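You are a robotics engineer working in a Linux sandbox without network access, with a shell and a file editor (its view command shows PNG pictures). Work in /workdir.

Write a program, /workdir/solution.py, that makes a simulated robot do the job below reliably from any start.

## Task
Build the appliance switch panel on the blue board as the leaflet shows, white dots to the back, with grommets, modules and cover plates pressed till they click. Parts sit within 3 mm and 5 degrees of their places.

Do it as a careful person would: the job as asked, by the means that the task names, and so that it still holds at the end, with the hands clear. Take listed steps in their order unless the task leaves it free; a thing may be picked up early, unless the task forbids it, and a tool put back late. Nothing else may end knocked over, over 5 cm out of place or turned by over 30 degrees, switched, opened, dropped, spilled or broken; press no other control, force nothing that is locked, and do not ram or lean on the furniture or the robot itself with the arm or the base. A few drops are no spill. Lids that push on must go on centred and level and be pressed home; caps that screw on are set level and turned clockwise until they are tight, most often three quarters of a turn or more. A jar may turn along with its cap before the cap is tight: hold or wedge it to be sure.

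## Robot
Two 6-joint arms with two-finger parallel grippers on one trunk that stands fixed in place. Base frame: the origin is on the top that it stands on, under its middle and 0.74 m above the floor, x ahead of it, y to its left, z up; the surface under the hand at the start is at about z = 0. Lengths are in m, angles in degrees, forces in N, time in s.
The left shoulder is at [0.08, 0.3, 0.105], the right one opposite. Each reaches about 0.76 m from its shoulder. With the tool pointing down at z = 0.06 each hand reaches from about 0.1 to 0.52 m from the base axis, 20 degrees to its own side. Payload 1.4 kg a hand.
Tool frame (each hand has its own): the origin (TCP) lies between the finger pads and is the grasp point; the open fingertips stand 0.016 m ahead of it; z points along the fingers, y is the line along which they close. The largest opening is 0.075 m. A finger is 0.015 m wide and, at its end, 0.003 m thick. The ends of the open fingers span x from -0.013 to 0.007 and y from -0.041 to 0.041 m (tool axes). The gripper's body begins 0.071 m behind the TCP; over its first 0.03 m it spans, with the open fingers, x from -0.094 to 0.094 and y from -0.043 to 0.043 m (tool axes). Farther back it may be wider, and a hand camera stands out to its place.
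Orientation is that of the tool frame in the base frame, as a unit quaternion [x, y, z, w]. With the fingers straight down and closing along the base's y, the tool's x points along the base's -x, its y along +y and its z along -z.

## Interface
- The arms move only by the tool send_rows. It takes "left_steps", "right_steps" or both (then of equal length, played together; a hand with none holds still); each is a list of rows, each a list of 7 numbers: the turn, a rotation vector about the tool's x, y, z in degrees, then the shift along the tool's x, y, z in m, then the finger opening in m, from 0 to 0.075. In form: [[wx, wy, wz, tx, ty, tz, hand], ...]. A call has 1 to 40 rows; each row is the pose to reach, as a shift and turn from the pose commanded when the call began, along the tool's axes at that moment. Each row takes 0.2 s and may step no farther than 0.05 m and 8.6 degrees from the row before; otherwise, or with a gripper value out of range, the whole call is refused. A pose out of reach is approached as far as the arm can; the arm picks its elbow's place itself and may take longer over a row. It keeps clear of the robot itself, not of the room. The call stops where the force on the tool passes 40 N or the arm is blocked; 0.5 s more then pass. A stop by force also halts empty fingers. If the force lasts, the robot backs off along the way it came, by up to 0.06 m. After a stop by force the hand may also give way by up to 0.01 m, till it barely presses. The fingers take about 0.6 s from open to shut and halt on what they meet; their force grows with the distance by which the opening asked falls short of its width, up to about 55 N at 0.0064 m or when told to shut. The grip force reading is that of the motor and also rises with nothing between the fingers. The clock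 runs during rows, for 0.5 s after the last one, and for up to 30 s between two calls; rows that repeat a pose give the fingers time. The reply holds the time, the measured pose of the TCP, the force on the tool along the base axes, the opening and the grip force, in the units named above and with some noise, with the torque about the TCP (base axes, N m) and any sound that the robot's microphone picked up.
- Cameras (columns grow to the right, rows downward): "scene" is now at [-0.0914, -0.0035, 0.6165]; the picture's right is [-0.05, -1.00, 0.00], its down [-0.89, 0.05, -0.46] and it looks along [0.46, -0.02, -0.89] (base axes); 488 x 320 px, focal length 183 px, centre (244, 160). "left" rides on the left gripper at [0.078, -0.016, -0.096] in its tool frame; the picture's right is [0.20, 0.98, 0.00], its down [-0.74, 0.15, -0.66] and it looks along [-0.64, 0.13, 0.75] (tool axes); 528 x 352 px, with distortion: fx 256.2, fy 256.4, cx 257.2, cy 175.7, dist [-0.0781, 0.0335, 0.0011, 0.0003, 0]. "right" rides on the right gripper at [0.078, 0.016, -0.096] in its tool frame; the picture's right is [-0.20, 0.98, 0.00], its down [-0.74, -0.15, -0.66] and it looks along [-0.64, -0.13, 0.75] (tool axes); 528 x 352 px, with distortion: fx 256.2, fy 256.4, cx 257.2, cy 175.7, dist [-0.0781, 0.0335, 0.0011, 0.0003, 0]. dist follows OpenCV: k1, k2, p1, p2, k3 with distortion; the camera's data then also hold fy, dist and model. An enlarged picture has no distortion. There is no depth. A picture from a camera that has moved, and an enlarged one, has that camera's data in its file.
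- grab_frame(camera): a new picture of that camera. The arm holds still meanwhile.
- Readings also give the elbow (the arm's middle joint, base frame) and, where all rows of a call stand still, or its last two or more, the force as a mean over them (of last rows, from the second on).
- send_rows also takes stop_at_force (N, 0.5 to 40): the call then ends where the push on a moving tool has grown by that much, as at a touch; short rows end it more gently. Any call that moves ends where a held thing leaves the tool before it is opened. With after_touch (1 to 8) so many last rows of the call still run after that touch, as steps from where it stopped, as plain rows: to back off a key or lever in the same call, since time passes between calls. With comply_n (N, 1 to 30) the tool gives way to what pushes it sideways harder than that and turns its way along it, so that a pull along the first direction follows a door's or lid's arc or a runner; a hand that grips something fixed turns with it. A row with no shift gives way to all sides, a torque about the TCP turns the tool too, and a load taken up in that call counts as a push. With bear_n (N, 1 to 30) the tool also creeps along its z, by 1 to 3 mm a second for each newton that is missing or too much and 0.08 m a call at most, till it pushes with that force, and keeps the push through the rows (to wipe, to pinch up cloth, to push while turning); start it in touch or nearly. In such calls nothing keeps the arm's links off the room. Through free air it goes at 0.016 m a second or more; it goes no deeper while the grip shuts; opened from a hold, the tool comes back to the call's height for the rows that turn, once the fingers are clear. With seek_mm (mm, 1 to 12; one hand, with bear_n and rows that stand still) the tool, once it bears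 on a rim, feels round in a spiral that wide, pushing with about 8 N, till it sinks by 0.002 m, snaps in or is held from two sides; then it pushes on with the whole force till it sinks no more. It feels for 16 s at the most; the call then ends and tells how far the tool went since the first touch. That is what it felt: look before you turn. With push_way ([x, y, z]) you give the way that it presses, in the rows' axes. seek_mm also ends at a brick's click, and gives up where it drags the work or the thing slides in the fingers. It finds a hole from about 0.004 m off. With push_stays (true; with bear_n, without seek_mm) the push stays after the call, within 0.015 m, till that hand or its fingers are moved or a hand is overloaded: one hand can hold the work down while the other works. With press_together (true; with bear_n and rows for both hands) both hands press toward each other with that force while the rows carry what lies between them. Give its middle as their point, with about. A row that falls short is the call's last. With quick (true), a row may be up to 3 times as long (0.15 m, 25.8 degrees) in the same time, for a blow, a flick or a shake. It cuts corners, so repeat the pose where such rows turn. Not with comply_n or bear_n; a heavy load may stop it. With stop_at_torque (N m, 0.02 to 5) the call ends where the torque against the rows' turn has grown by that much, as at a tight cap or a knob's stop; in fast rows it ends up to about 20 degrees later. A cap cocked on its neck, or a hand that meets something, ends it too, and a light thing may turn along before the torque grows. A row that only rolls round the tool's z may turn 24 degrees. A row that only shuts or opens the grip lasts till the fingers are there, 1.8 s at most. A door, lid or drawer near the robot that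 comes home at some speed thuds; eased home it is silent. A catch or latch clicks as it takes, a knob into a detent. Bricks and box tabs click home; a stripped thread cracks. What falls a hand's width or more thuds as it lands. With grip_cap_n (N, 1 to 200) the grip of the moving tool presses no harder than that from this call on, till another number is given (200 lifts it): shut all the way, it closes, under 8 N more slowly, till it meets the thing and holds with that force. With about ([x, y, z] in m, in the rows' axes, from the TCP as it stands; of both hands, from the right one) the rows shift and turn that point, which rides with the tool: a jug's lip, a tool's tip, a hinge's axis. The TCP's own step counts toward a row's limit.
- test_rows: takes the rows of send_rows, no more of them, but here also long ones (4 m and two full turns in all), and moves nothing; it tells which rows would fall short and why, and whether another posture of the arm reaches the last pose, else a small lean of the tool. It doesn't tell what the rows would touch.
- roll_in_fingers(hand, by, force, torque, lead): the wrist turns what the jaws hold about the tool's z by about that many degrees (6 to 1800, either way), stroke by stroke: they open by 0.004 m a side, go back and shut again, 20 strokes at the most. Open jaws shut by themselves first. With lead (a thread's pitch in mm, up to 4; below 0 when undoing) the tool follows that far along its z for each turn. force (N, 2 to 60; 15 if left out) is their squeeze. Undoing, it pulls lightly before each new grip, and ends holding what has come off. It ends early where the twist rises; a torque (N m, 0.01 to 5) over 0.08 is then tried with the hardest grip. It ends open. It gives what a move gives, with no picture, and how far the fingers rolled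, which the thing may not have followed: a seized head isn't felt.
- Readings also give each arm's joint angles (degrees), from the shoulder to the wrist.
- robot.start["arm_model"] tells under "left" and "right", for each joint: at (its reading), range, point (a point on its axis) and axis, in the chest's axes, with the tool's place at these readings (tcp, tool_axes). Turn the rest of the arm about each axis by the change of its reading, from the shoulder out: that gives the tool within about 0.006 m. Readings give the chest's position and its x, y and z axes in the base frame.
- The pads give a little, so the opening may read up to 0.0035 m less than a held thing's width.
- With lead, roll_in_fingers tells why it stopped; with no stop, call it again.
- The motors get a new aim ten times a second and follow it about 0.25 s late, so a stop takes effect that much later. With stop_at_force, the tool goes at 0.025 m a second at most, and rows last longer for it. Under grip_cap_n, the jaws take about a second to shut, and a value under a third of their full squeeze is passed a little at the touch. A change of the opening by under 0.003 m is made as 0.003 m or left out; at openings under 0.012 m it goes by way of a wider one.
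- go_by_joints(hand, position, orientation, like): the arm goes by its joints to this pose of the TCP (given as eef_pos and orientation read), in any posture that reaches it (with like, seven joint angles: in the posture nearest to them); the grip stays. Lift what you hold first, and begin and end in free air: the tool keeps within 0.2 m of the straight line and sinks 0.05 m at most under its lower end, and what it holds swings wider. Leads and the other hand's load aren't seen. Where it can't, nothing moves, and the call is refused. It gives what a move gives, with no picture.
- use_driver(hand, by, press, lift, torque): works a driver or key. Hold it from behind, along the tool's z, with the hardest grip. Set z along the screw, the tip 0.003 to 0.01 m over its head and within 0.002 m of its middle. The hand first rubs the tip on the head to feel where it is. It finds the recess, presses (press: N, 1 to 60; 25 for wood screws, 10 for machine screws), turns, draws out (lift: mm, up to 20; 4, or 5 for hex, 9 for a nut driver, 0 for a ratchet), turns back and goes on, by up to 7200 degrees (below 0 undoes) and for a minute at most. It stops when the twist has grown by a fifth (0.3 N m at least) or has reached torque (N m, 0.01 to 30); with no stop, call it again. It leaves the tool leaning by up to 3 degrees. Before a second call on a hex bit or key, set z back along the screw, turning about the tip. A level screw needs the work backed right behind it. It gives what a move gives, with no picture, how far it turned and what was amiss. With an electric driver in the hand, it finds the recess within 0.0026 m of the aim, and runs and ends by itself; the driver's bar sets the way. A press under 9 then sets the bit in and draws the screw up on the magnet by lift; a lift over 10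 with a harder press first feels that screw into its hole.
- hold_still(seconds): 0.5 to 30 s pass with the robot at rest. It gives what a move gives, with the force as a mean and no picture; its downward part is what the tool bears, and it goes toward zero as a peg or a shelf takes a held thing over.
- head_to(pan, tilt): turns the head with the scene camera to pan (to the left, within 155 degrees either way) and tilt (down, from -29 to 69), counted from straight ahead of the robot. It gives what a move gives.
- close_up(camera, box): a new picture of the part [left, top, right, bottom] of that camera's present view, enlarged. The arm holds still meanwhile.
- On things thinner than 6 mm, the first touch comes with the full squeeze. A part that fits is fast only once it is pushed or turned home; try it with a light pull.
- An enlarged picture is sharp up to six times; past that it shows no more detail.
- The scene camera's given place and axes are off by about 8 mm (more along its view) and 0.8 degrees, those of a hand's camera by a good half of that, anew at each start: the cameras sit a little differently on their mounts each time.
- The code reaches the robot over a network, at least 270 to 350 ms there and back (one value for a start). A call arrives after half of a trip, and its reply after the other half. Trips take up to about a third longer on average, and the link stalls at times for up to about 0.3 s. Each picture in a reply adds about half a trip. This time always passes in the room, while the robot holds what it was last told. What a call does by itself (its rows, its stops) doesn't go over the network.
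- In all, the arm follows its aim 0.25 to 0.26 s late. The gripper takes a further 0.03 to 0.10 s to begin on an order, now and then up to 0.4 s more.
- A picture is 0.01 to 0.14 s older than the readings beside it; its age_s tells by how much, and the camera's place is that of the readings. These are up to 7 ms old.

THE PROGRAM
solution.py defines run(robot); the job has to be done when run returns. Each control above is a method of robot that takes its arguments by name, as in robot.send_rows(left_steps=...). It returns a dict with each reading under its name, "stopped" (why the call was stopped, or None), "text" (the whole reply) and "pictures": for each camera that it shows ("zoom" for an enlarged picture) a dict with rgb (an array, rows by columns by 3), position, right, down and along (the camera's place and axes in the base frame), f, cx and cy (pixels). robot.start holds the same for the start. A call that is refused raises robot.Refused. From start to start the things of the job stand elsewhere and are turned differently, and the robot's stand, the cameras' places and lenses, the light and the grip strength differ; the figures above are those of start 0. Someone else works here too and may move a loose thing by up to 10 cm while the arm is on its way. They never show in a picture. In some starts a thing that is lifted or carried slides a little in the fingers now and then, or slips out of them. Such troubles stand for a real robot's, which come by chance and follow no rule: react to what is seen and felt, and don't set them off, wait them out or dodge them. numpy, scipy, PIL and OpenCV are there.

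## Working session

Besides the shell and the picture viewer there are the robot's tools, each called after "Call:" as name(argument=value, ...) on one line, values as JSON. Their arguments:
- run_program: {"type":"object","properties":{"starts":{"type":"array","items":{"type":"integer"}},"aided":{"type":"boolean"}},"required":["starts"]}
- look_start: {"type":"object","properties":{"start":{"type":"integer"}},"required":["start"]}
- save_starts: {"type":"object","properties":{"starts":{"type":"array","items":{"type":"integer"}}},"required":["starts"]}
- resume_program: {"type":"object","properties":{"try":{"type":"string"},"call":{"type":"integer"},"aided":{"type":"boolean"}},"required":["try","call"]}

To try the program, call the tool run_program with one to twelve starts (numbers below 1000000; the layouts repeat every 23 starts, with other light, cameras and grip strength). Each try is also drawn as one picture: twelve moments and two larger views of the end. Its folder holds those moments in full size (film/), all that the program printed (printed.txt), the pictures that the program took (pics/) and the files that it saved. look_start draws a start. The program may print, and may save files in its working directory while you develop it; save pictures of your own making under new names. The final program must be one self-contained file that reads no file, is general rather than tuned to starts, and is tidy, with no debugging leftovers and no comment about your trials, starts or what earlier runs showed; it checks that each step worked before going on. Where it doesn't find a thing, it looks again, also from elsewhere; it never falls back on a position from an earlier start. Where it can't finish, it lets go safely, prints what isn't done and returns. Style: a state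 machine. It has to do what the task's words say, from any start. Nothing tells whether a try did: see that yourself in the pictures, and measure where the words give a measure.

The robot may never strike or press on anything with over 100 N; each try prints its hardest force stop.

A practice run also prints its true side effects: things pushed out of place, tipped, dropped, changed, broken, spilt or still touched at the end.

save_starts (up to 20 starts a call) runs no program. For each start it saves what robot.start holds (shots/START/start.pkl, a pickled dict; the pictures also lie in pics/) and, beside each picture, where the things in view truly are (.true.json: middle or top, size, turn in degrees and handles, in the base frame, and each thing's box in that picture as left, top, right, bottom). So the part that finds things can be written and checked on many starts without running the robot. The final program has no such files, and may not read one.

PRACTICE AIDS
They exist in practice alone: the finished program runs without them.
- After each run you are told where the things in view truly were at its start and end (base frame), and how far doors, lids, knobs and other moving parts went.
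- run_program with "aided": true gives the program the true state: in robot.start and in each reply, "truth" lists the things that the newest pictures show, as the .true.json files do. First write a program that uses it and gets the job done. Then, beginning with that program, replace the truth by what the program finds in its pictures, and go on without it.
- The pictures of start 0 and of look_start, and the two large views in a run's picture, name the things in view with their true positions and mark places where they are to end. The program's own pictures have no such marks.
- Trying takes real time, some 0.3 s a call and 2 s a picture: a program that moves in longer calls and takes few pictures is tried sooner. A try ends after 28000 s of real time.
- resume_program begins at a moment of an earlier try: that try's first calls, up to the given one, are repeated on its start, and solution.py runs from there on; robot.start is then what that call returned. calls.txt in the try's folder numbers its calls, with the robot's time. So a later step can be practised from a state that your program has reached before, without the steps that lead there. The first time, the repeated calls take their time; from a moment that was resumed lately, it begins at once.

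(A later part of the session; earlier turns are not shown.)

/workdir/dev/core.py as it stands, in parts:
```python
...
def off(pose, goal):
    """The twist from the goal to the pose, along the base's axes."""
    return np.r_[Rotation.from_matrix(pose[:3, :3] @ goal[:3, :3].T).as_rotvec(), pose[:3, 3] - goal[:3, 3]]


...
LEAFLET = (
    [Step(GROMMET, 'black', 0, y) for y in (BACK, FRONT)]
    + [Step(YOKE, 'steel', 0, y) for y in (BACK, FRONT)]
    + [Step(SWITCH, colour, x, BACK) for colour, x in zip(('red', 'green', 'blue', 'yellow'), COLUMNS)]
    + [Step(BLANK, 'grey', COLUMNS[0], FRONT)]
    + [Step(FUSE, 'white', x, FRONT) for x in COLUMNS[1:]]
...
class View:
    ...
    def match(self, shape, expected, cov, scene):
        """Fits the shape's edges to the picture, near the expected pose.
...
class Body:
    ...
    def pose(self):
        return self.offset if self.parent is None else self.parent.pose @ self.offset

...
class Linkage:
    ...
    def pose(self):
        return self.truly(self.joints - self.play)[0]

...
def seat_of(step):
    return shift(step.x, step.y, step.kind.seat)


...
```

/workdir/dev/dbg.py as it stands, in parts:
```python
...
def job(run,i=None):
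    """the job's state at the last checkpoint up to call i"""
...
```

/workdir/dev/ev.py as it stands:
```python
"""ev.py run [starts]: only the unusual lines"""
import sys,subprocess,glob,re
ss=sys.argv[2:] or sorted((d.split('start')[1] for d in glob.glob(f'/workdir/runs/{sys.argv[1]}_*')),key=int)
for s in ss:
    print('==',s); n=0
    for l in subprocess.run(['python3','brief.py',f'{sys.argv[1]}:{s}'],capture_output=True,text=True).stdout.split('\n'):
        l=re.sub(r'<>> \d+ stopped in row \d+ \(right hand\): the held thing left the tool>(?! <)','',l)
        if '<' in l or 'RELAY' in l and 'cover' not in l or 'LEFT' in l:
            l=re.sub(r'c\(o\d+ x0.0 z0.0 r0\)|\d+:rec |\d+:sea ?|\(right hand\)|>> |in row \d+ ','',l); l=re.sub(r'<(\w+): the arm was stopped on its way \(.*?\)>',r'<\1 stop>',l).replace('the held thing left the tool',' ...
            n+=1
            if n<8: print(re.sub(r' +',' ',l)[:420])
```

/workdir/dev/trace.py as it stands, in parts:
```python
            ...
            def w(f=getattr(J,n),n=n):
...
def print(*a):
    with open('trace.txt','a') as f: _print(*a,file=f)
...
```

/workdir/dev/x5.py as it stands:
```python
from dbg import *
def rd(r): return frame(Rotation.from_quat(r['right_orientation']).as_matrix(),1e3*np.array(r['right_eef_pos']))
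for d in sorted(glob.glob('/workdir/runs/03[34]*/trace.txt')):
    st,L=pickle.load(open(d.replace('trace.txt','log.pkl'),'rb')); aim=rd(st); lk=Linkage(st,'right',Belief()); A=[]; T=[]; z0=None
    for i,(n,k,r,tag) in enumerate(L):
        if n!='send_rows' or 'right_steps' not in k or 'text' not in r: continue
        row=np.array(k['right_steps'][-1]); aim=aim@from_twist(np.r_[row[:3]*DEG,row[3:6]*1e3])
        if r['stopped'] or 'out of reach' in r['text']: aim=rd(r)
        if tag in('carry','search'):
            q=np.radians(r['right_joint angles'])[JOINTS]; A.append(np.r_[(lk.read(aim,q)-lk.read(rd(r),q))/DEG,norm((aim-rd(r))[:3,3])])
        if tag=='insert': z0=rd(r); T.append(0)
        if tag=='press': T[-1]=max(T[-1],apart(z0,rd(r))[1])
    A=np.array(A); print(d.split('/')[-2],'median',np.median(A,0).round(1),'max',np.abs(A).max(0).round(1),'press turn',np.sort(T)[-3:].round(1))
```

Call:
run_program(starts=[60,62,101,102,103,104,105,106,107,108,109,110])

```text
start 60: the program ran to its end; ended at 1331 s after 824 calls; force stops 0; side effects: none; picture: runs/035_start60/film.png
truly, at the start (base frame, m): blue mounting board middle [0.325, -0.143, 0.033], turned -88.0 degrees; grid yoke middle [0.152, 0.004, 0.004], turned -98.0 degrees; grid yoke middle [0.289, 0.09, 0.004], turned -115.0 degrees; brown fuse carrier middle [0.306, -0.441, 0.011], turned -98.0 degrees; black fuse carrier middle [0.134, -0.239, 0.011], turned -64.0 degrees; cable grommet middle [0.139, -0.452, 0.008], turned -62.0 degrees; brass cover plate middle [0.414, 0.102, 0.008], turned -90.0 degrees; cable grommet middle [0.504, -0.171, 0.008], turned -59.0 degrees; brass cover plate middle [0.496, 0.08, 0.008], turned -85.0 degrees; red switch module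 middle [0.446, -0.356, 0.019], turned -56.0 degrees; green switch module middle [0.301, -0.284, 0.019], turned -86.0 degrees; blue switch module middle [0.431, -0.446, 0.019], turned -94.0 degrees; yellow switch module middle [0.294, -0.386, 0.019], turned -95.0 degrees; grey blank module middle [0.398, -0.3, 0.018], turned -92.0 degrees; white fuse module middle [0.33, -0.333, 0.018], turned -98.0 degrees; white fuse module middle [0.362, -0.401, 0.018], turned -101.0 degrees
truly, at the end (base frame, m): blue mounting board middle [0.325, -0.143, 0.033], turned -88.0 degrees; brown fuse carrier middle [0.285, -0.13, 0.078], turned -88.0 degrees; black fuse carrier middle [0.285, -0.159, 0.078], turned -88.0 degrees; red fuse carrier middle [0.286, -0.187, 0.078], turned -88.0 degrees; brass cover plate middle [0.365, -0.142, 0.064], turned -88.0 degrees; brass cover plate middle [0.285, -0.144, 0.064], turned -88.0 degrees; red switch module middle [0.364, -0.1, 0.063], turned -88.0 degrees; green switch module middle [0.365, -0.128, 0.063], turned -88.0 degrees; blue switch module middle [0.365, -0.156, 0.063], turned -88.0 degrees; yellow switch module middle [0.366, -0.184, 0.063], turned -88.0 degrees; grey blank module middle [0.284, -0.102, 0.062], turned -88.0 degrees; white fuse module middle [0.285, -0.13, 0.062], turned -88.0 degrees; white fuse module middle [0.286, -0.186, 0.062], turned -88.0 degrees; white fuse module middle [0.285, -0.158, 0.062], turned -88.0 degrees; walnut parquet block middle [0.23, 0.3, 0.009], turned -90.0 degrees; black sample frame middle [0.326, 0.54, 0.018], turned -90.0 degrees
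fitted 17 calls 824

start 62: the program ran to its end; ended at 1480 s after 938 calls; force stops 0; side effects: none; picture: runs/035_start62/film.png
truly, at the start (base frame, m): blue mounting board middle [0.331, -0.134, 0.033], turned -99.0 degrees; grid yoke middle [0.109, 0.035, 0.004], turned -70.0 degrees; grid yoke middle [0.26, 0.112, 0.004], turned -101.0 degrees; black fuse carrier middle [0.143, -0.228, 0.011], turned -90.0 degrees; red fuse carrier middle [0.171, -0.308, 0.011], turned -106.0 degrees; cable grommet middle [0.144, -0.448, 0.008], turned -122.0 degrees; brass cover plate middle [0.399, 0.107, 0.008], turned -91.0 degrees; cable grommet middle [0.509, -0.2, 0.008], turned -91.0 degrees; brass cover plate middle [0.484, 0.123, 0.008], turned -93.0 degrees; red switch module middle [0.466, -0.354, 0.019], turned -99.0 degrees; green switch module middle [0.3, -0.294, 0.019], turned -89.0 degrees; blue switch module middle [0.394, -0.497, 0.019], turned -84.0 degrees; yellow switch module middle [0.377, -0.344, 0.019], turned -73.0 degrees; grey blank module middle [0.389, -0.288, 0.018], turned -92.0 degrees; white fuse module middle [0.31, -0.366, 0.018], turned -99.0 degrees; white fuse module middle [0.438, -0.415, 0.018], turned -113.0 degrees
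truly, at the end (base frame, m): blue mounting board middle [0.328, -0.137, 0.033], turned -101.0 degrees; brown fuse carrier middle [0.291, -0.115, 0.078], turned -101.0 degrees; black fuse carrier middle [0.285, -0.143, 0.078], turned -101.0 degrees; red fuse carrier middle [0.281, -0.17, 0.078], turned -100.0 degrees; brass cover plate middle [0.367, -0.145, 0.064], turned -101.0 degrees; brass cover plate middle [0.288, -0.129, 0.064], turned -101.0 degrees; red switch module middle [0.375, -0.103, 0.063], turned -101.0 degrees; green switch module middle [0.37, -0.131, 0.063], turned -101.0 degrees; blue switch module middle [0.364, -0.158, 0.063], turned -102.0 degrees; yellow switch module middle [0.359, -0.186, 0.063], turned -101.0 degrees; grey blank module middle [0.297, -0.088, 0.062], turned -101.0 degrees; white fuse module middle [0.291, -0.115, 0.062], turned -101.0 degrees; white fuse module middle [0.28, -0.17, 0.062], turned -101.0 degrees; white fuse module middle [0.286, -0.143, 0.062], turned -101.0 degrees; walnut parquet block middle [0.23, 0.3, 0.009], turned -90.0 degrees; black sample frame middle [0.326, 0.54, 0.018], turned -90.0 degrees
fitted 17 calls 938

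start 101: the program ran to its end; ended at 1649 s after 995 calls; force stops 0; side effects: none; picture: runs/035_start101/film.png
truly, at the start (base frame, m): blue mounting board middle [0.284, -0.142, 0.033], turned -85.0 degrees; grid yoke middle [0.171, 0.079, 0.004], turned -108.0 degrees; grid yoke middle [0.281, 0.106, 0.004], turned -93.0 degrees; black fuse carrier middle [0.24, -0.283, 0.011], turned -85.0 degrees; cable grommet middle [0.192, -0.487, 0.008], turned -92.0 degrees; brass cover plate middle [0.406, 0.1, 0.008], turned -97.0 degrees; cable grommet middle [0.433, -0.15, 0.008], turned -90.0 degrees; brass cover plate middle [0.537, 0.079, 0.008], turned -92.0 degrees; red switch module middle [0.419, -0.334, 0.019], turned -73.0 degrees; green switch module middle [0.445, -0.196, 0.019], turned -101.0 degrees; blue switch module middle [0.334, -0.504, 0.019], turned -85.0 degrees; yellow switch module middle [0.318, -0.4, 0.019], turned -95.0 degrees; grey blank module middle [0.379, -0.284, 0.018], turned -89.0 degrees; white fuse module middle [0.305, -0.323, 0.018], turned -93.0 degrees; white fuse module middle [0.399, -0.415, 0.018], turned -96.0 degrees; white fuse module middle [0.29, -0.445, 0.018], turned -87.0 degrees
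truly, at the end (base frame, m): blue mounting board middle [0.284, -0.142, 0.033], turned -85.0 degrees; brown fuse carrier middle [0.242, -0.131, 0.078], turned -86.0 degrees; black fuse carrier middle [0.245, -0.159, 0.078], turned -84.0 degrees; red fuse carrier middle [0.247, -0.187, 0.078], turned -85.0 degrees; brass cover plate middle [0.324, -0.138, 0.064], turned -85.0 degrees; brass cover plate middle [0.244, -0.145, 0.064], turned -85.0 degrees; red switch module middle [0.32, -0.097, 0.063], turned -85.0 degrees; green switch module middle [0.322, -0.125, 0.063], turned -86.0 degrees; blue switch module middle [0.325, -0.152, 0.063], turned -85.0 degrees; yellow switch module middle [0.327, -0.18, 0.063], turned -85.0 degrees; grey blank module middle [0.24, -0.103, 0.062], turned -85.0 degrees; white fuse module middle [0.243, -0.131, 0.062], turned -86.0 degrees; white fuse module middle [0.247, -0.187, 0.062], turned -85.0 degrees; white fuse module middle [0.245, -0.159, 0.062], turned -85.0 degrees; walnut parquet block middle [0.23, 0.3, 0.009], turned -90.0 degrees; black sample frame middle [0.326, 0.54, 0.018], turned -90.0 degrees
fitted 17 calls 995

start 102: the program ran to its end; ended at 1376 s after 900 calls; force stops 0; side effects: none; picture: runs/035_start102/film.png
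truly, at the start (base frame, m): blue mounting board middle [0.342, -0.149, 0.033], turned -90.0 degrees; grid yoke middle [0.18, 0.044, 0.004], turned -71.0 degrees; grid yoke middle [0.278, 0.116, 0.004], turned -84.0 degrees; black fuse carrier middle [0.174, -0.207, 0.011], turned -108.0 degrees; red fuse carrier middle [0.153, -0.276, 0.011], turned -65.0 degrees; cable grommet middle [0.125, -0.442, 0.008], turned -94.0 degrees; brass cover plate middle [0.395, 0.102, 0.008], turned -85.0 degrees; cable grommet middle [0.492, -0.266, 0.008], turned -92.0 degrees; brass cover plate middle [0.487, 0.056, 0.008], turned -97.0 degrees; red switch module middle [0.408, -0.338, 0.019], turned -74.0 degrees; green switch module middle [0.319, -0.294, 0.019], turned -79.0 degrees; blue switch module middle [0.483, -0.379, 0.019], turned -126.0 degrees; yellow switch module middle [0.313, -0.396, 0.019], turned -69.0 degrees; grey blank module middle [0.402, -0.28, 0.018], turned -91.0 degrees; white fuse module middle [0.291, -0.346, 0.018], turned -86.0 degrees; white fuse module middle [0.388, -0.414, 0.018], turned -111.0 degrees
truly, at the end (base frame, m): blue mounting board middle [0.341, -0.149, 0.033], turned -90.0 degrees; brown fuse carrier middle [0.302, -0.135, 0.078], turned -89.0 degrees; black fuse carrier middle [0.302, -0.162, 0.078], turned -90.0 degrees; red fuse carrier middle [0.301, -0.191, 0.078], turned -89.0 degrees; brass cover plate middle [0.381, -0.149, 0.064], turned -90.0 degrees; brass cover plate middle [0.301, -0.149, 0.064], turned -90.0 degrees; red switch module middle [0.381, -0.107, 0.063], turned -89.0 degrees; green switch module middle [0.381, -0.135, 0.063], turned -90.0 degrees; blue switch module middle [0.381, -0.163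, 0.063], turned -89.0 degrees; yellow switch module middle [0.382, -0.191, 0.063], turned -90.0 degrees; grey blank module middle [0.301, -0.107, 0.062], turned -90.0 degrees; white fuse module middle [0.301, -0.135, 0.062], turned -89.0 degrees; white fuse module middle [0.302, -0.191, 0.062], turned -89.0 degrees; white fuse module middle [0.301, -0.163, 0.062], turned -90.0 degrees; walnut parquet block middle [0.23, 0.3, 0.009], turned -90.0 degrees; black sample frame middle [0.326, 0.54, 0.018], turned -90.0 degrees
fitted 17 calls 900

start 103: the program ran to its end; ended at 1294 s after 833 calls; force stops 0; side effects: none; picture: runs/035_start103/film.png
truly, at the start (base frame, m): blue mounting board middle [0.313, -0.134, 0.033], turned -96.0 degrees; grid yoke middle [0.137, 0.044, 0.004], turned -78.0 degrees; grid yoke middle [0.273, 0.084, 0.004], turned -78.0 degrees; black fuse carrier middle [0.148, -0.224, 0.011], turned -65.0 degrees; red fuse carrier middle [0.258, -0.338, 0.011], turned -75.0 degrees; cable grommet middle [0.16, -0.471, 0.008], turned -110.0 degrees; brass cover plate middle [0.393, 0.082, 0.008], turned -99.0 degrees; cable grommet middle [0.415, -0.29, 0.008], turned -121.0 degrees; brass cover plate middle [0.487, 0.021, 0.008], turned -88.0 degrees; red switch module middle [0.418, -0.348, 0.019], turned -84.0 degrees; green switch module middle [0.312, -0.285, 0.019], turned -80.0 degrees; blue switch module middle [0.44, -0.465, 0.019], turned -92.0 degrees; yellow switch module middle [0.303, -0.404, 0.019], turned -91.0 degrees; grey blank module middle [0.498, -0.21, 0.018], turned -72.0 degrees; white fuse module middle [0.314, -0.355, 0.018], turned -95.0 degrees; white fuse module middle [0.374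, -0.422, 0.018], turned -86.0 degrees
truly, at the end (base frame, m): blue mounting board middle [0.313, -0.134, 0.033], turned -96.0 degrees; brown fuse carrier middle [0.275, -0.116, 0.078], turned -97.0 degrees; black fuse carrier middle [0.271, -0.144, 0.078], turned -96.0 degrees; red fuse carrier middle [0.268, -0.171, 0.078], turned -96.0 degrees; brass cover plate middle [0.353, -0.138, 0.064], turned -96.0 degrees; brass cover plate middle [0.273, -0.129, 0.064], turned -96.0 degrees; red switch module middle [0.357, -0.096, 0.063], turned -96.0 degrees; green switch module middle [0.354, -0.124, 0.063], turned -96.0 degrees; blue switch module middle [0.351, -0.152, 0.063], turned -96.0 degrees; yellow switch module middle [0.348, -0.18, 0.063], turned -96.0 degrees; grey blank module middle [0.278, -0.088, 0.062], turned -96.0 degrees; white fuse module middle [0.275, -0.115, 0.062], turned -97.0 degrees; white fuse module middle [0.268, -0.171, 0.062], turned -96.0 degrees; white fuse module middle [0.271, -0.143, 0.062], turned -97.0 degrees; walnut parquet block middle [0.23, 0.3, 0.009], turned -90.0 degrees; black sample frame middle [0.326, 0.54, 0.018], turned -90.0 degrees
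fitted 17 calls 833

start 104: the program ran to its end; ended at 1305 s after 828 calls; force stops 0; side effects: none; picture: runs/035_start104/film.png
truly, at the start (base frame, m): blue mounting board middle [0.308, -0.125, 0.033], turned -93.0 degrees; grid yoke middle [0.157, 0.082, 0.004], turned -70.0 degrees; grid yoke middle [0.308, 0.12, 0.004], turned -97.0 degrees; black fuse carrier middle [0.145, -0.241, 0.011], turned -103.0 degrees; red fuse carrier middle [0.233, -0.264, 0.011], turned -87.0 degrees; cable grommet middle [0.234, -0.327, 0.008], turned -90.0 degrees; brass cover plate middle [0.403, 0.099, 0.008], turned -100.0 degrees; cable grommet middle [0.467, -0.202, 0.008], turned -81.0 degrees; brass cover plate middle [0.496, 0.003, 0.008], turned -91.0 degrees; red switch module middle [0.426, -0.34, 0.019], turned -90.0 degrees; green switch module middle [0.301, -0.288, 0.019], turned -89.0 degrees; blue switch module middle [0.398, -0.472, 0.019], turned -124.0 degrees; yellow switch module middle [0.292, -0.388, 0.019], turned -82.0 degrees; grey blank module middle [0.398, -0.284, 0.018], turned -70.0 degrees; white fuse module middle [0.321, -0.333, 0.018], turned -96.0 degrees; white fuse module middle [0.365, -0.382, 0.018], turned -85.0 degrees
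truly, at the end (base frame, m): blue mounting board middle [0.308, -0.125, 0.033], turned -93.0 degrees; brown fuse carrier middle [0.268, -0.109, 0.078], turned -91.0 degrees; black fuse carrier middle [0.267, -0.137, 0.078], turned -92.0 degrees; red fuse carrier middle [0.266, -0.165, 0.078], turned -91.0 degrees; brass cover plate middle [0.348, -0.127, 0.064], turned -92.0 degrees; brass cover plate middle [0.268, -0.123, 0.064], turned -92.0 degrees; red switch module middle [0.35, -0.085, 0.063], turned -92.0 degrees; green switch module middle [0.348, -0.113, 0.063], turned -92.0 degrees; blue switch module middle [0.347, -0.141, 0.063], turned -92.0 degrees; yellow switch module middle [0.346, -0.169, 0.063], turned -92.0 degrees; grey blank module middle [0.27, -0.082, 0.062], turned -92.0 degrees; white fuse module middle [0.268, -0.109, 0.062], turned -92.0 degrees; white fuse module middle [0.267, -0.137, 0.062], turned -92.0 degrees; white fuse module middle [0.266, -0.165, 0.062], turned -92.0 degrees; walnut parquet block middle [0.23, 0.3, 0.009], turned -90.0 degrees; black sample frame middle [0.326, 0.54, 0.018], turned -90.0 degrees
fitted 17 calls 828

start 105: the program ran to its end; ended at 1366 s after 828 calls; force stops 0; side effects: none; picture: runs/035_start105/film.png
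truly, at the start (base frame, m): blue mounting board middle [0.317, -0.135, 0.033], turned -90.0 degrees; grid yoke middle [0.209, 0.1, 0.004], turned -98.0 degrees; grid yoke middle [0.31, 0.103, 0.004], turned -89.0 degrees; black fuse carrier middle [0.107, -0.158, 0.011], turned -100.0 degrees; cable grommet middle [0.136, -0.431, 0.008], turned -73.0 degrees; brass cover plate middle [0.388, 0.074, 0.008], turned -94.0 degrees; cable grommet middle [0.463, -0.283, 0.008], turned -107.0 degrees; brass cover plate middle [0.563, 0.065, 0.008], turned -103.0 degrees; red switch module middle [0.444, -0.36, 0.019], turned -86.0 degrees; green switch module middle [0.288, -0.276, 0.019], turned -88.0 degrees; blue switch module middle [0.293, -0.495, 0.019], turned -89.0 degrees; yellow switch module middle [0.309, -0.401, 0.019], turned -88.0 degrees; grey blank module middle [0.38, -0.278, 0.018], turned -96.0 degrees; white fuse module middle [0.368, -0.333, 0.018], turned -85.0 degrees; white fuse module middle [0.371, -0.411, 0.018], turned -117.0 degrees; white fuse module middle [0.306, -0.333, 0.018], turned -69.0 degrees
truly, at the end (base frame, m): blue mounting board middle [0.317, -0.135, 0.033], turned -90.0 degrees; brown fuse carrier middle [0.277, -0.121, 0.078], turned -91.0 degrees; black fuse carrier middle [0.278, -0.149, 0.078], turned -90.0 degrees; red fuse carrier middle [0.277, -0.177, 0.078], turned -90.0 degrees; brass cover plate middle [0.357, -0.135, 0.064], turned -90.0 degrees; brass cover plate middle [0.277, -0.135, 0.064], turned -91.0 degrees; red switch module middle [0.357, -0.093, 0.063], turned -90.0 degrees; green switch module middle [0.357, -0.121, 0.063], turned -90.0 degrees; blue switch module middle [0.357, -0.149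, 0.063], turned -90.0 degrees; yellow switch module middle [0.357, -0.177, 0.063], turned -90.0 degrees; grey blank module middle [0.277, -0.093, 0.062], turned -90.0 degrees; white fuse module middle [0.277, -0.149, 0.062], turned -90.0 degrees; white fuse module middle [0.277, -0.177, 0.062], turned -90.0 degrees; white fuse module middle [0.277, -0.121, 0.062], turned -90.0 degrees; walnut parquet block middle [0.23, 0.3, 0.009], turned -90.0 degrees; black sample frame middle [0.326, 0.54, 0.018], turned -90.0 degrees
fitted 17 calls 828

start 106: the program ran to its end; ended at 1441 s after 893 calls; force stops 0; side effects: none; picture: runs/035_start106/film.png
truly, at the start (base frame, m): blue mounting board middle [0.325, -0.143, 0.033], turned -88.0 degrees; grid yoke middle [0.152, 0.004, 0.004], turned -98.0 degrees; grid yoke middle [0.289, 0.09, 0.004], turned -115.0 degrees; brown fuse carrier middle [0.306, -0.441, 0.011], turned -98.0 degrees; black fuse carrier middle [0.134, -0.239, 0.011], turned -64.0 degrees; cable grommet middle [0.139, -0.452, 0.008], turned -62.0 degrees; brass cover plate middle [0.414, 0.102, 0.008], turned -90.0 degrees; cable grommet middle [0.504, -0.171, 0.008], turned -59.0 degrees; brass cover plate middle [0.496, 0.08, 0.008], turned -85.0 degrees; red switch module middle [0.446, -0.356, 0.019], turned -56.0 degrees; green switch module middle [0.301, -0.284, 0.019], turned -86.0 degrees; blue switch module middle [0.431, -0.446, 0.019], turned -94.0 degrees; yellow switch module middle [0.294, -0.386, 0.019], turned -95.0 degrees; grey blank module middle [0.398, -0.3, 0.018], turned -92.0 degrees; white fuse module middle [0.33, -0.333, 0.018], turned -98.0 degrees; white fuse module middle [0.362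, -0.401, 0.018], turned -101.0 degrees
truly, at the end (base frame, m): blue mounting board middle [0.325, -0.143, 0.033], turned -88.0 degrees; brown fuse carrier middle [0.284, -0.13, 0.078], turned -87.0 degrees; black fuse carrier middle [0.285, -0.158, 0.078], turned -88.0 degrees; red fuse carrier middle [0.286, -0.187, 0.078], turned -88.0 degrees; brass cover plate middle [0.365, -0.142, 0.064], turned -88.0 degrees; brass cover plate middle [0.285, -0.144, 0.064], turned -88.0 degrees; red switch module middle [0.363, -0.1, 0.063], turned -88.0 degrees; green switch module middle [0.364, -0.128, 0.063], turned -88.0 degrees; blue switch module middle [0.365, -0.156, 0.063], turned -88.0 degrees; yellow switch module middle [0.366, -0.184, 0.063], turned -88.0 degrees; grey blank module middle [0.283, -0.102, 0.062], turned -88.0 degrees; white fuse module middle [0.284, -0.13, 0.062], turned -88.0 degrees; white fuse module middle [0.286, -0.186, 0.062], turned -88.0 degrees; white fuse module middle [0.285, -0.158, 0.062], turned -88.0 degrees; walnut parquet block middle [0.23, 0.3, 0.009], turned -90.0 degrees; black sample frame middle [0.326, 0.54, 0.018], turned -90.0 degrees
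fitted 17 calls 893

start 107: the program ran to its end; ended at 1509 s after 960 calls; force stops 0; side effects: none; picture: runs/035_start107/film.png
truly, at the start (base frame, m): blue mounting board middle [0.316, -0.14, 0.033], turned -86.0 degrees; grid yoke middle [0.213, 0.119, 0.004], turned -101.0 degrees; grid yoke middle [0.307, 0.091, 0.004], turned -84.0 degrees; brown fuse carrier middle [0.141, -0.267, 0.011], turned -128.0 degrees; black fuse carrier middle [0.136, -0.193, 0.011], turned -101.0 degrees; brass cover plate middle [0.41, 0.062, 0.008], turned -93.0 degrees; cable grommet middle [0.481, -0.211, 0.008], turned -87.0 degrees; brass cover plate middle [0.49, 0.075, 0.008], turned -90.0 degrees; red switch module middle [0.404, -0.333, 0.019], turned -86.0 degrees; green switch module middle [0.32, -0.279, 0.019], turned -87.0 degrees; blue switch module middle [0.412, -0.453, 0.019], turned -86.0 degrees; yellow switch module middle [0.32, -0.39, 0.019], turned -95.0 degrees; grey blank module middle [0.383, -0.285, 0.018], turned -90.0 degrees; white fuse module middle [0.324, -0.34, 0.018], turned -82.0 degrees; white fuse module middle [0.421, -0.406, 0.018], turned -79.0 degrees; white fuse module middle [0.328, -0.456, 0.018], turned -103.0 degrees
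truly, at the end (base frame, m): blue mounting board middle [0.313, -0.138, 0.033], turned -84.0 degrees; grid yoke middle [0.353, -0.134, 0.06], turned -84.0 degrees; brown fuse carrier middle [0.271, -0.128, 0.078], turned -84.0 degrees; black fuse carrier middle [0.274, -0.156, 0.078], turned -84.0 degrees; red fuse carrier middle [0.278, -0.184, 0.078], turned -84.0 degrees; brass cover plate middle [0.353, -0.134, 0.064], turned -84.0 degrees; brass cover plate middle [0.273, -0.142, 0.064], turned -84.0 degrees; red switch module middle [0.349, -0.093, 0.063], turned -84.0 degrees; green switch module middle [0.352, -0.12, 0.063], turned -84.0 degrees; blue switch module middle [0.354, -0.148, 0.063], turned -84.0 degrees; yellow switch module middle [0.357, -0.176, 0.063], turned -84.0 degrees; grey blank module middle [0.269, -0.1, 0.062], turned -84.0 degrees; white fuse module middle [0.272, -0.128, 0.062], turned -84.0 degrees; white fuse module middle [0.278, -0.184, 0.062], turned -84.0 degrees; white fuse module middle [0.275, -0.156, 0.062], turned -84.0 degrees; walnut parquet block middle [0.23, 0.3, 0.009], turned -90.0 degrees
fitted 17 calls 960

start 108: the program ran to its end; ended at 1615 s after 1005 calls; force stops 0; side effects: none; picture: runs/035_start108/film.png
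truly, at the start (base frame, m): blue mounting board middle [0.331, -0.134, 0.033], turned -99.0 degrees; grid yoke middle [0.109, 0.035, 0.004], turned -70.0 degrees; grid yoke middle [0.26, 0.112, 0.004], turned -101.0 degrees; black fuse carrier middle [0.143, -0.228, 0.011], turned -90.0 degrees; red fuse carrier middle [0.171, -0.308, 0.011], turned -106.0 degrees; cable grommet middle [0.144, -0.448, 0.008], turned -122.0 degrees; brass cover plate middle [0.399, 0.107, 0.008], turned -91.0 degrees; cable grommet middle [0.509, -0.2, 0.008], turned -91.0 degrees; brass cover plate middle [0.484, 0.123, 0.008], turned -93.0 degrees; red switch module middle [0.466, -0.354, 0.019], turned -99.0 degrees; green switch module middle [0.3, -0.294, 0.019], turned -89.0 degrees; blue switch module middle [0.394, -0.497, 0.019], turned -84.0 degrees; yellow switch module middle [0.377, -0.344, 0.019], turned -73.0 degrees; grey blank module middle [0.389, -0.288, 0.018], turned -92.0 degrees; white fuse module middle [0.31, -0.366, 0.018], turned -99.0 degrees; white fuse module middle [0.438, -0.415, 0.018], turned -113.0 degrees
truly, at the end (base frame, m): blue mounting board middle [0.327, -0.137, 0.033], turned -102.0 degrees; brown fuse carrier middle [0.291, -0.116, 0.078], turned -102.0 degrees; black fuse carrier middle [0.285, -0.143, 0.078], turned -102.0 degrees; red fuse carrier middle [0.28, -0.17, 0.078], turned -101.0 degrees; brass cover plate middle [0.366, -0.145, 0.064], turned -102.0 degrees; brass cover plate middle [0.288, -0.129, 0.064], turned -102.0 degrees; red switch module middle [0.375, -0.104, 0.063], turned -101.0 degrees; green switch module middle [0.369, -0.132, 0.063], turned -101.0 degrees; blue switch module middle [0.363, -0.159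, 0.063], turned -103.0 degrees; yellow switch module middle [0.358, -0.187, 0.063], turned -101.0 degrees; grey blank module middle [0.296, -0.088, 0.062], turned -101.0 degrees; white fuse module middle [0.291, -0.116, 0.062], turned -102.0 degrees; white fuse module middle [0.279, -0.17, 0.062], turned -101.0 degrees; white fuse module middle [0.285, -0.143, 0.062], turned -101.0 degrees; walnut parquet block middle [0.23, 0.3, 0.009], turned -90.0 degrees; black sample frame middle [0.326, 0.54, 0.018], turned -90.0 degrees
fitted 17 calls 1005

start 109: the program ran to its end; ended at 1447 s after 872 calls; force stops 0; side effects: none; picture: runs/035_start109/film.png
truly, at the start (base frame, m): blue mounting board middle [0.346, -0.088, 0.033], turned -86.0 degrees; grid yoke middle [0.171, 0.109, 0.004], turned -106.0 degrees; grid yoke middle [0.277, 0.162, 0.004], turned -101.0 degrees; brown fuse carrier middle [0.286, -0.374, 0.011], turned -109.0 degrees; black fuse carrier middle [0.208, -0.24, 0.011], turned -67.0 degrees; red fuse carrier middle [0.119, -0.201, 0.011], turned -80.0 degrees; brass cover plate middle [0.392, 0.16, 0.008], turned -91.0 degrees; cable grommet middle [0.453, -0.241, 0.008], turned -99.0 degrees; brass cover plate middle [0.487, 0.134, 0.008], turned -91.0 degrees; red switch module middle [0.404, -0.298, 0.019], turned -68.0 degrees; green switch module middle [0.296, -0.242, 0.019], turned -80.0 degrees; yellow switch module middle [0.179, -0.299, 0.019], turned -119.0 degrees; grey blank module middle [0.372, -0.237, 0.018], turned -109.0 degrees; white fuse module middle [0.308, -0.302, 0.018], turned -83.0 degrees; white fuse module middle [0.43, -0.375, 0.018], turned -98.0 degrees; white fuse module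 middle [0.364, -0.404, 0.018], turned -109.0 degrees
truly, at the end (base frame, m): blue mounting board middle [0.342, -0.085, 0.033], turned -87.0 degrees; brown fuse carrier middle [0.301, -0.073, 0.078], turned -86.0 degrees; black fuse carrier middle [0.303, -0.1, 0.078], turned -87.0 degrees; red fuse carrier middle [0.305, -0.129, 0.078], turned -87.0 degrees; brass cover plate middle [0.382, -0.083, 0.064], turned -87.0 degrees; brass cover plate middle [0.302, -0.087, 0.064], turned -87.0 degrees; red switch module middle [0.38, -0.041, 0.063], turned -87.0 degrees; green switch module middle [0.381, -0.069, 0.063], turned -87.0 degrees; blue switch module middle [0.383, -0.097, 0.063], turned -87.0 degrees; yellow switch module middle [0.384, -0.125, 0.063], turned -86.0 degrees; grey blank module middle [0.3, -0.045, 0.062], turned -87.0 degrees; white fuse module middle [0.301, -0.073, 0.062], turned -87.0 degrees; white fuse module middle [0.304, -0.129, 0.062], turned -87.0 degrees; white fuse module middle [0.303, -0.101, 0.062], turned -87.0 degrees; walnut parquet block middle [0.23, 0.35, 0.009], turned -90.0 degrees; walnut parquet block middle [0.3, 0.35, 0.009], turned -90.0 degrees
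fitted 17 calls 872

start 110: the program ran to its end; ended at 1546 s after 925 calls; force stops 0; side effects: none; picture: runs/035_start110/film.png
truly, at the start (base frame, m): blue mounting board middle [0.312, -0.099, 0.033], turned -86.0 degrees; grid yoke middle [0.126, 0.062, 0.004], turned -87.0 degrees; grid yoke middle [0.231, 0.151, 0.004], turned -86.0 degrees; brown fuse carrier middle [0.345, -0.239, 0.011], turned -90.0 degrees; black fuse carrier middle [0.149, -0.198, 0.011], turned -108.0 degrees; red fuse carrier middle [0.163, -0.272, 0.011], turned -91.0 degrees; brass cover plate middle [0.397, 0.143, 0.008], turned -86.0 degrees; cable grommet middle [0.462, -0.155, 0.008], turned -84.0 degrees; brass cover plate middle [0.49, 0.112, 0.008], turned -95.0 degrees; red switch module middle [0.391, -0.296, 0.019], turned -102.0 degrees; green switch module middle [0.294, -0.242, 0.019], turned -90.0 degrees; blue switch module middle [0.317, -0.455, 0.019], turned -82.0 degrees; yellow switch module middle [0.291, -0.34, 0.019], turned -80.0 degrees; grey blank module middle [0.405, -0.246, 0.018], turned -89.0 degrees; white fuse module middle [0.291, -0.289, 0.018], turned -97.0 degrees; white fuse module middle [0.491, -0.292, 0.018], turned -80.0 degrees
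truly, at the end (base frame, m): blue mounting board middle [0.31, -0.103, 0.033], turned -87.0 degrees; brown fuse carrier middle [0.269, -0.091, 0.078], turned -86.0 degrees; black fuse carrier middle [0.271, -0.119, 0.078], turned -86.0 degrees; red fuse carrier middle [0.271, -0.147, 0.078], turned -87.0 degrees; brass cover plate middle [0.35, -0.101, 0.064], turned -87.0 degrees; brass cover plate middle [0.27, -0.104, 0.064], turned -87.0 degrees; red switch module middle [0.348, -0.059, 0.063], turned -87.0 degrees; green switch module middle [0.349, -0.087, 0.063], turned -87.0 degrees; blue switch module middle [0.35, -0.115, 0.063], turned -87.0 degrees; yellow switch module middle [0.352, -0.143, 0.063], turned -87.0 degrees; grey blank module middle [0.268, -0.063, 0.062], turned -87.0 degrees; white fuse module middle [0.269, -0.09, 0.062], turned -87.0 degrees; white fuse module middle [0.272, -0.146, 0.062], turned -87.0 degrees; white fuse module middle [0.27, -0.118, 0.062], turned -87.0 degrees; walnut parquet block middle [0.23, 0.35, 0.009], turned -90.0 degrees; walnut parquet block middle [0.3, 0.35, 0.009], turned -90.0 degrees
fitted 17 calls 925
```

```bash
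cd /workdir/dev; export OMP_NUM_THREADS=1; python3 ev.py 035 2>&1 | cut -c1-380; sed -i "s/03\[34\]/035/" x5.py; python3 x5.py | sed 's/median.*max/max/'
```

```text
== 60
223 red switch at [ 434. -356. 0.] side 180 lean 10 c(o35 x0.4 z0.9 r0) 241:ali... 250:ins (0.2 0.5 1.5) SNAP F20 <266 OOR: row 1 (row 1: the arm can't take that pose from this posture; short by 0.0 m and 3.0 degrees)>
601 black carrier at [ 121. -240. -0.] side -90 lean 19 RELAY c(o18 x-0.1 z-0.6 r0) 617:set 
== 62
397 grey blank at [ 388. -288. -0.] <APPROACH: the grey blank is not where it was> 
503 white fuse at [ 295. -473. -0.] side 180 RELAY c(o35 x0.1 z0.1 r0) 519:set 
661 brown carrier at [ 132. -364. -0.] side -90 lean 37 RELAY c(o18 x0.1 z-0.5 r0) 676:set 
723 black carrier at [ 141. -228. -0.] side -90 c(o18 x0.3 z-0.0 r1) 738:ali.... 749:ins (-2.2 -0.3 12.4) <INSERT: the black carrier has jammed> 759:ali... 764:ins (-0.4 -0.1 0.4) F6 (-0.3 -0.3 -0.1)
== 101
388 grey blank at [ 368. -285. -0.] c(o35 x0.8 z0.3 r1) <403 stopped : LEFT-TOOL> <CARRY stop> <RECOVER: the grey blank has slipped out> 405:hun <L411 2.23 t85 @382,-273,12> <L418 2.25 t85 @383,-274,12> 
426 grey blank at [ 397. -286. 11.] side 180 lean 75 RELAY FALLEN t85 w42 pick10 put30 ->t45 [ 395. -288.] c(o41 x-1.0 z-0.4 r0) 441:set 454:hun <L461 2.00 t87 1.81 t158 @383,-310,10> <L468 2.27 t86 2.07 t94 @383,-310,12> 
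469 grey blank at [ 392. -295. 11.] lean 60 RELAY FALLEN t86 w42 pick26 put45 ->t15 [ 390. -480.] c(o41 x0.3 z-0.7 r0) 484:set 498:hun <L505 2.19 t1 @390,-481,14> <L512 2.27 t0 @391,-479,14> 
806 brass cover at [398. 98. -0.] lean 18 c(o58 x-0.9 z0.8 r1) 835:ali... 840:ins (1.2 1.2 7.3) <INSERT: the brass cover has jammed> 857:ali... 862:ins (-0.3 -0.1 1.0) SNAP F23 882:swa 
891 brass cover at [533. 71. -0.] lean 10 RELAY LEFT c(o58 x-0.4 z-0.1 r0) 909:set 926:swa 
932 brass cover at [361. 60. -0.] lean 6 c(o58 x-0.2 z0.0 r0) 953:ali... 959:ins (0.8 0.9 11.1) <INSERT: the brass cover has jammed> 971:ali... 978:ins (-0.7 0.2 0.6) SNAP F16 992:fin
== 102
744 red carrier at [ 147. -280. -0.] side 180 lean 37 RELAY c(o28 x-0.6 z-0.0 r0) 761:set 
== 103
== 104
50 black grommet at [ 229. -324. -0.] c(o26 x-0.5 z-0.1 r0) 66:ali.... 78:ins (-0.6 -1.8 5.7) <INSERT: the black grommet has jammed> 90:ali... 96:ins (-0.1 -0.2 1.0) SNAP F20
151 steel yoke at [145. 84. 0.] <APPROACH: the steel yoke is not where it was> 
533 white fuse at [ 313. -495. 0.] side 180 lean 10 c(o35 x-0.6 z1.4 r0) 554:ali.... 563:ins (0.6 0.5 1.6) SNAP F19 <577 OOR: row 1 (row 1: the arm can't take that pose from this posture; short by 0.0 m and 3.0 degrees)>
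== 105
== 106
485 white fuse at [ 296. -490. -0.] side 180 c(o35 x-0.4 z-0.7 r0) 502:ali.... 512:ins (-0.1 0.3 1.7) SNAP F26 <527 OOR: row 1 (row 1: the arm can't take that pose from this posture; short by 0.0 m and 3.0 degrees)>
616 black carrier at [ 123. -241. -0.] side -90 lean 19 RELAY c(o18 x-0.2 z0.1 r1) 633:set 
708 brass cover at [398. 104. -0.] lean 18 736:ali... 741:ins (-0.5 -0.1 7.5) <INSERT: the brass cover has jammed> 755:ali... 760:ins (-0.2 -0.0 1.0) SNAP F14
824 brass cover at [360. 60. 0.] lean 6 c(o58 x-1.4 z1.4 r0) 848:ali... 855:ins (1.1 0.5 11.2) <INSERT: the brass cover has jammed> 869:ali... 878:ins (-0.4 -0.1 0.7) SNAP F12 890:fin
== 107
88 black grommet at [ 190. -441. -0.] <APPROACH: the black grommet is not where it was> 
619 brown carrier at [ 140. -264. -0.] side -90 lean 29 RELAY c(o18 x0.5 z0.4 r3) 639:set 
758 red carrier at [ 142. -310. -0.] side 180 lean 37 RELAY c(o28 x0.0 z-0.2 r0) 783:set 
== 108
132 steel yoke at [108. 37. 0.] <APPROACH: the steel yoke is not where it was> 
144 steel yoke at [109. -51. -0.] lean 11 c(o49 x-0.2 z-0.7 r1) <160 heard: thud | stopped : LEFT-TOOL> <CARRY stop> <RECOVER: the steel yoke has slipped out> 162:hun <L168 2.24 t0 @156,-58,4> <L176 2.16 t1 @156,-58,3> 
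294 green switch at [ 298. -293. -0.] c(o35 x1.0 z-1.1 r0) <305 stopped : LEFT-TOOL> <CARRY stop> <RECOVER: the green switch has slipped out> 307:hun <L313 2.17 t1 @287,-289,17> <L320 2.21 t0 2.08 t7 @287,-289,18> 
545 white fuse at [ 295. -472. -0.] side 180 RELAY c(o35 x-0.5 z-0.9 r0) 560:set 
703 brown carrier at [ 131. -362. -0.] side -90 lean 37 RELAY c(o18 x0.1 z-0.1 r0) 721:set 
858 brass cover at [398. 108. -0.] lean 18 c(o58 x-1.5 z0.1 r0) 875:ali... 881:ins (1.0 0.2 7.9) <INSERT: the brass cover has jammed> 893:ali... 900:ins (0.3 -0.0 1.2) SNAP F18
== 109
722 brass cover at [270. 121. 0.] lean 6 c(o58 x0.2 z0.3 r0) 743:ali... 750:ins (0.9 0.6 7.2) <INSERT: the brass cover has jammed> 763:ali.... 772:ins (-0.1 -0.3 1.2) SNAP F21
== 110
690 red carrier at [ 168. -272. -0.] lean 10 c(o28 x-0.7 z-0.5 r0) 708:ali... 714:ins (1.5 1.4 12.7) <INSERT: the red carrier has jammed> 724:ali... 729:ins (-0.7 -0.5 0.7) F7 (-0.5 -0.3 0.1)
035_start101 max [ 0.7  1.   1.8  1.   0.5  0.6 10.6] press turn [0.8 1.  1.1]
035_start102 max [ 0.8  1.4  2.1  1.3  0.7  0.9 11. ] press turn [0.8 0.9 1.6]
035_start103 max [0.7 1.7 1.5 1.2 0.4 0.8 8.3] press turn [0.7 0.9 1.1]
035_start104 max [ 1.8  2.3  5.5  3.3  0.6  1.7 24.4] press turn [1.3 1.4 1.5]
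035_start105 max [ 0.4  1.3  1.7  0.9  0.5  0.8 13.6] press turn [0.8 1.7 1.9]
035_start106 max [ 1.1  1.9  4.8  3.2  0.3  0.9 17.8] press turn [1.7 1.9 1.9]
035_start107 max [ 0.8  1.4  4.2  2.4  0.8  1.1 10.2] press turn [0.8 0.9 1.3]
035_start108 max [ 0.5  1.2  2.   1.1  0.4  0.8 10.2] press turn [0.8 1.1 1.8]
035_start109 max [ 0.4  1.5  1.6  1.2  0.5  1.3 12.1] press turn [0.8 1.  1.4]
035_start110 max [ 0.7  1.4  1.   1.   0.4  0.8 12.8] press turn [0.8 0.8 1.1]
035_start60 max [ 1.9  2.3  5.7  3.8  0.5  2.  20.1] press turn [2.1 2.2 2.8]
035_start62 max [ 0.5  1.1  1.9  0.7  0.6  0.5 12.8] press turn [1.  1.1 1.4]
```

```bash
cd /workdir/dev; export OMP_NUM_THREADS=1; cat > x7.py <<'E'
from dbg import *
import re
for d in sorted(glob.glob('/workdir/runs/03[45]*/trace.txt')):
    run=d.split('/')[-2]; st=None; kind=None; out=[]
    for l in open(d):
        m=re.match(r'\[(\d+) t\d+\] (\w+) *(.*)',l); ww=re.match(r' +(\d+) \[(.*?)\]',l)
        if m:
            st=m[2]
            if st=='approach': kind=m[3].split()[1]; n=0
        if ww and st=='insert' and kind=='cover' and n==0:
            n+=1; w=np.array([float(x) for x in ww[2].split()]); J=job(run,int(ww[1])); k=len(J.fitted)-15
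            y=J.fitted[2+k]; e=off(y.pose,J.board.pose@seat_of(LEAFLET[2+k]))*U
            out.append('%s cover %s yoke %s %s'%('BF'[k],w[3:].round(1),e[[2,3,4]].round(1),'JAM' if w[5]>4.5 else '   '))
    print(run[4:],' | '.join(out))
E
python3 x7.py
```

```text
start58 B cover [ 0.1 -0.3 -0.1] yoke [ 0.1 -0.  -0.2]     | F cover [0.  0.4 2.2] yoke [-0.3 -0.2 -0.5]    
start59 B cover [1.3 0.3 7.3] yoke [0.1 0.2 0. ] JAM | F cover [0.1 0.1 0.8] yoke [-0.1 -0.4 -0.3]    
start60 
start61 B cover [0.5 0.1 0.6] yoke [-0.  -0.2 -0. ]     | F cover [ 0.8 -0.1 10.9] yoke [ 0.1 -0.8  0.4] JAM
start62 
start63 B cover [ 0.  -0.1  1.7] yoke [ 0.   0.5 -0. ]     | F cover [-0.3 -0.4  0.8] yoke [-0.  -0.5 -0. ]    
start64 B cover [ 0.3 -0.5  0.9] yoke [ 0.1  0.3 -0. ]     | F cover [0.3 0.  0.5] yoke [ 0.1 -0.4 -0.2]    
start65 B cover [ 0.5 -0.5  1.2] yoke [-0.  -0.2 -0.2]     | F cover [ 1.4  0.8 11. ] yoke [ 0.1 -0.3  0.1] JAM
start72 B cover [ 0.4 -0.1  0.4] yoke [-0.1  0.4 -0.1]     | F cover [-0.1 -0.1  1.1] yoke [ 0.1  0.1 -0.1]    
start73 B cover [0.4 0.1 0.6] yoke [ 0.4 -0.2  0.4]     | F cover [ 0.1 -0.4  0.8] yoke [ 0. -0.  0.]    
start76 B cover [ 0.1 -0.6  0.7] yoke [0.1 0.2 0.1]     | F cover [-0.4 -0.2  0.8] yoke [-0.   0.1 -0.2]    
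start80 B cover [ 0.2 -0.1  1. ] yoke [0.3 0.3 0.1]     | F cover [0.9 0.5 8.5] yoke [-0.2 -0.3  0.3] JAM
start101 B cover [1.2 1.2 7.3] yoke [ 0.  -0.1 -0.4] JAM | F cover [ 0.8  0.9 11.1] yoke [-0.2 -0.4 -0. ] JAM
start102 B cover [-0.2 -0.1  0.7] yoke [ 0.1 -0.  -0.2]     | F cover [-0.3  0.7  0.9] yoke [0.3 0.  0.1]    
start103 B cover [0.  0.3 0.8] yoke [ 0.2 -0.  -0.3]     | F cover [-0.1 -0.1  0.9] yoke [-0.2  0.2 -0.2]    
start104 B cover [ 0.  -0.4  0.9] yoke [ 0.  -0.2 -0.2]     | F cover [-0.3 -0.4  0.8] yoke [-0.1 -0.7  0.1]    
start105 B cover [-0.2  0.5  0.8] yoke [-0.  -0.1  0. ]     | F cover [-0.8 -0.   1.2] yoke [-0.  -0.7 -0.1]    
start106 B cover [-0.5 -0.2  7.5] yoke [0.  0.1 0. ] JAM | F cover [ 1.1  0.5 11.2] yoke [-0. -0. -0.] JAM
start107 B cover [-0.1  0.   1.3] yoke [-0.  -0.1  0. ]     | F cover [-0.8 -0.5  0.2] yoke [-0.1 -0.4 -0.2]    
start108 B cover [1.  0.2 7.9] yoke [ 0.1 -0.2  0.2] JAM | F cover [-0.4 -0.3  0.6] yoke [ 0.3 -0.4  0.1]    
start109 B cover [0.9 0.6 7.2] yoke [-0.1  0.1 -0.1] JAM | F cover [-0.4  0.1  0.7] yoke [-0.1 -0.4 -0.3]    
start110 B cover [-0.1 -0.7  1.2] yoke [-0.1  0.2 -0.1]     | F cover [-0.3 -0.5  0.7] yoke [ 0.  -0.4 -0.3]    
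start60 B cover [-0.1 -0.1  0.8] yoke [-0.3 -0.1 -0.2]     | F cover [ 0.2 -0.3  0.8] yoke [-0.   0.2 -0.3]    
start62 B cover [0.5 0.2 1. ] yoke [0.  0.1 0.2]     | F cover [-0.1  0.1  0.6] yoke [-0.1 -0.7  0.1]    
```

```bash
cd /workdir/dev; export OMP_NUM_THREADS=1; cat ../src/40_belief.py | sed -n 1,72p; grep -n "def match" -A48 ../src/30_vision.py
```

```text
# ---------------------------------------------------------------- belief

class Belief:
    """A Kalman filter over all uncertain poses and arm errors."""

    def __init__(self):
        self.cov = np.zeros((0, 0))
        self.owners = []

    def add(self, deviations, correct):
        """Takes on new unknowns; correct(change) is called with each change of them."""
        slot = slice(len(self.cov), len(self.cov) + len(deviations))
        self.cov = np.pad(self.cov, (0, len(deviations)))
        self.owners.append((slot, correct))
        self.loosen(slot, deviations)
        return slot

    def loosen(self, slot, deviations):
        self.cov[slot, slot] += np.diag(deviations ** 2)

    def fade(self, slot, deviations, keep=0.0):
        """Forgets all but a share of what is known of these unknowns."""
        self.cov[slot, :] *= keep
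        self.cov[:, slot] *= keep
        self.loosen(slot, deviations * np.sqrt(1 - keep ** 2))

    def update(self, slopes, surprise, noise):
        gain = self.cov @ slopes.T @ inv(slopes @ self.cov @ slopes.T + noise)
        self.cov -= gain @ slopes @ self.cov
        self.cov = (self.cov + self.cov.T) / 2
        change = gain @ surprise
        for slot, correct in self.owners:
            correct(change[slot])


class Body:
    """Something at an uncertain offset from its parent; with no parent, from the base frame."""

    def __init__(self, belief, parent, offset, deviations):
        self.belief, self.parent, self.offset = belief, parent, offset
        self.slot = belief.add(deviations, self.correct)

    def correct(self, twist):
        self.offset = self.offset @ from_twist(twist)

    def attach(self, parent, offset, deviations):
        self.parent, self.offset = parent, offset
        self.belief.fade(self.slot, deviations)

    @property
    def pose(self):
        return self.offset if self.parent is None else self.parent.pose @ self.offset

    def slopes(self):
        """The twist of this body for a change in each of the filter's unknowns."""
        if self.parent is None:
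            slopes = np.zeros((6, len(self.belief.cov)))
        else:
            slopes = adjoint(inv(self.offset)) @ self.parent.slopes()
        slopes[:, self.slot] += np.eye(6)
        return slopes

    def seen_from(self, camera):
        """Its pose in the camera's axes, that pose's slopes and its covariance."""
        pose = inv(camera.pose) @ self.pose
        slopes = self.slopes() - adjoint(inv(pose)) @ camera.slopes()
        return pose, slopes, slopes @ self.belief.cov @ slopes.T

    def observe(self, camera, match):
        pose, slopes, _ = self.seen_from(camera)
        surprise = to_twist(inv(pose) @ match.pose) + match.twist
        self.belief.update(slopes, surprise, match.cov + np.diag(spread(0.15, 0.1, 0.1, 0.1) ** 2))
128:    def match(self, shape, expected, cov, scene):
129-        """Fits the shape's edges to the picture, near the expected pose.
130-
131-        Gives the pose, what the edges alone say (a twist from that pose and its
132-        covariance), how well the picture supports them and the share of them in sight.
133-        """
134-        cov = cov + np.diag(spread(0.1, 0.1, 0.15, 0.15) ** 2)
135-        sliding = np.diag(np.diag(cov) * (1e-4, 1e-4, 1e-4, 1, 1e-4, 1e-4))
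136-        pose = expected
137-        for leeway in (cov, cov / 12) if shape.small else (cov, cov / 12, sliding):
138-            pose = self.guess(shape, pose, leeway, scene)
139-        for width in (1.2, 0.8, 0.5, 0.35):
140-            points, normals, share = self.samples(shape, pose, scene)
141-            if len(points) < 12:
142-                return Match(pose, None, None, 0.0, 0.0)
143-            width = max(width * self.focal / points[:, 2].mean(), 0.7)
144-            offsets, clear = self.edges(points, normals, int(3 * width + 2))
145-            slopes = self.slopes(points, normals, pose)
146-            prior = to_twist(inv(pose) @ expected)
147-            twist = np.zeros(6)
148-            for _ in range(4):
149-                weight = clear * np.exp(-0.5 * ((offsets - (slopes @ twist)[:, None]) / width) ** 2)
150-                support = balance(slopes) @ weight.max(1)
151-                weight /= (weight.sum(1, keepdims=True) + 0.15) * 4 * width ** 2
152-                info = slopes.T @ (slopes * weight.sum(1, keepdims=True))
153-                pull = slopes.T @ (weight * offsets).sum(1)
154-                twist = np.linalg.solve(info + inv(cov), pull + np.linalg.solve(cov, prior))
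155-            pose = pose @ from_twist(twist)
156-        alone = inv(info + np.diag(spread(30, 30, 50, 50) ** -2))
157-        return Match(pose, alone @ (pull - info @ twist), alone, support, share)
158-
159-    def pixels(self, points):
160-        x, y = np.clip(np.rint(self.project(points)).astype(int), 0, self.size - 1).T
161-        return y, x
162-
163-    def colour(self, points):
164-        return np.median(self.rgb[self.pixels(points)], 0)
165-
166-    def plain(self, points):
167-        """Whether these points are all of about one colour."""
168-        colours = self.image[self.pixels(points)]
169-        return np.percentile(norm(colours - np.median(colours, 0), axis=1), 75) < 9
170-
171-    def tint(self, kind, pose, scene):
172-        """Which of its colours a thing of this kind has at this pose, if any; the mat round it is the measure."""
173-        scene = [(kind.shape, pose), *scene]
174-        around = circle(2, 0) * np.r_[1.4 * kind.shape.extent + 10, 0]
175-        patch, mat = (points[self.shows(points, scene)] for points in (apply(pose, kind.patch), apply(pose, around)))
176-        if min(len(patch), len(mat)) < 4:
```

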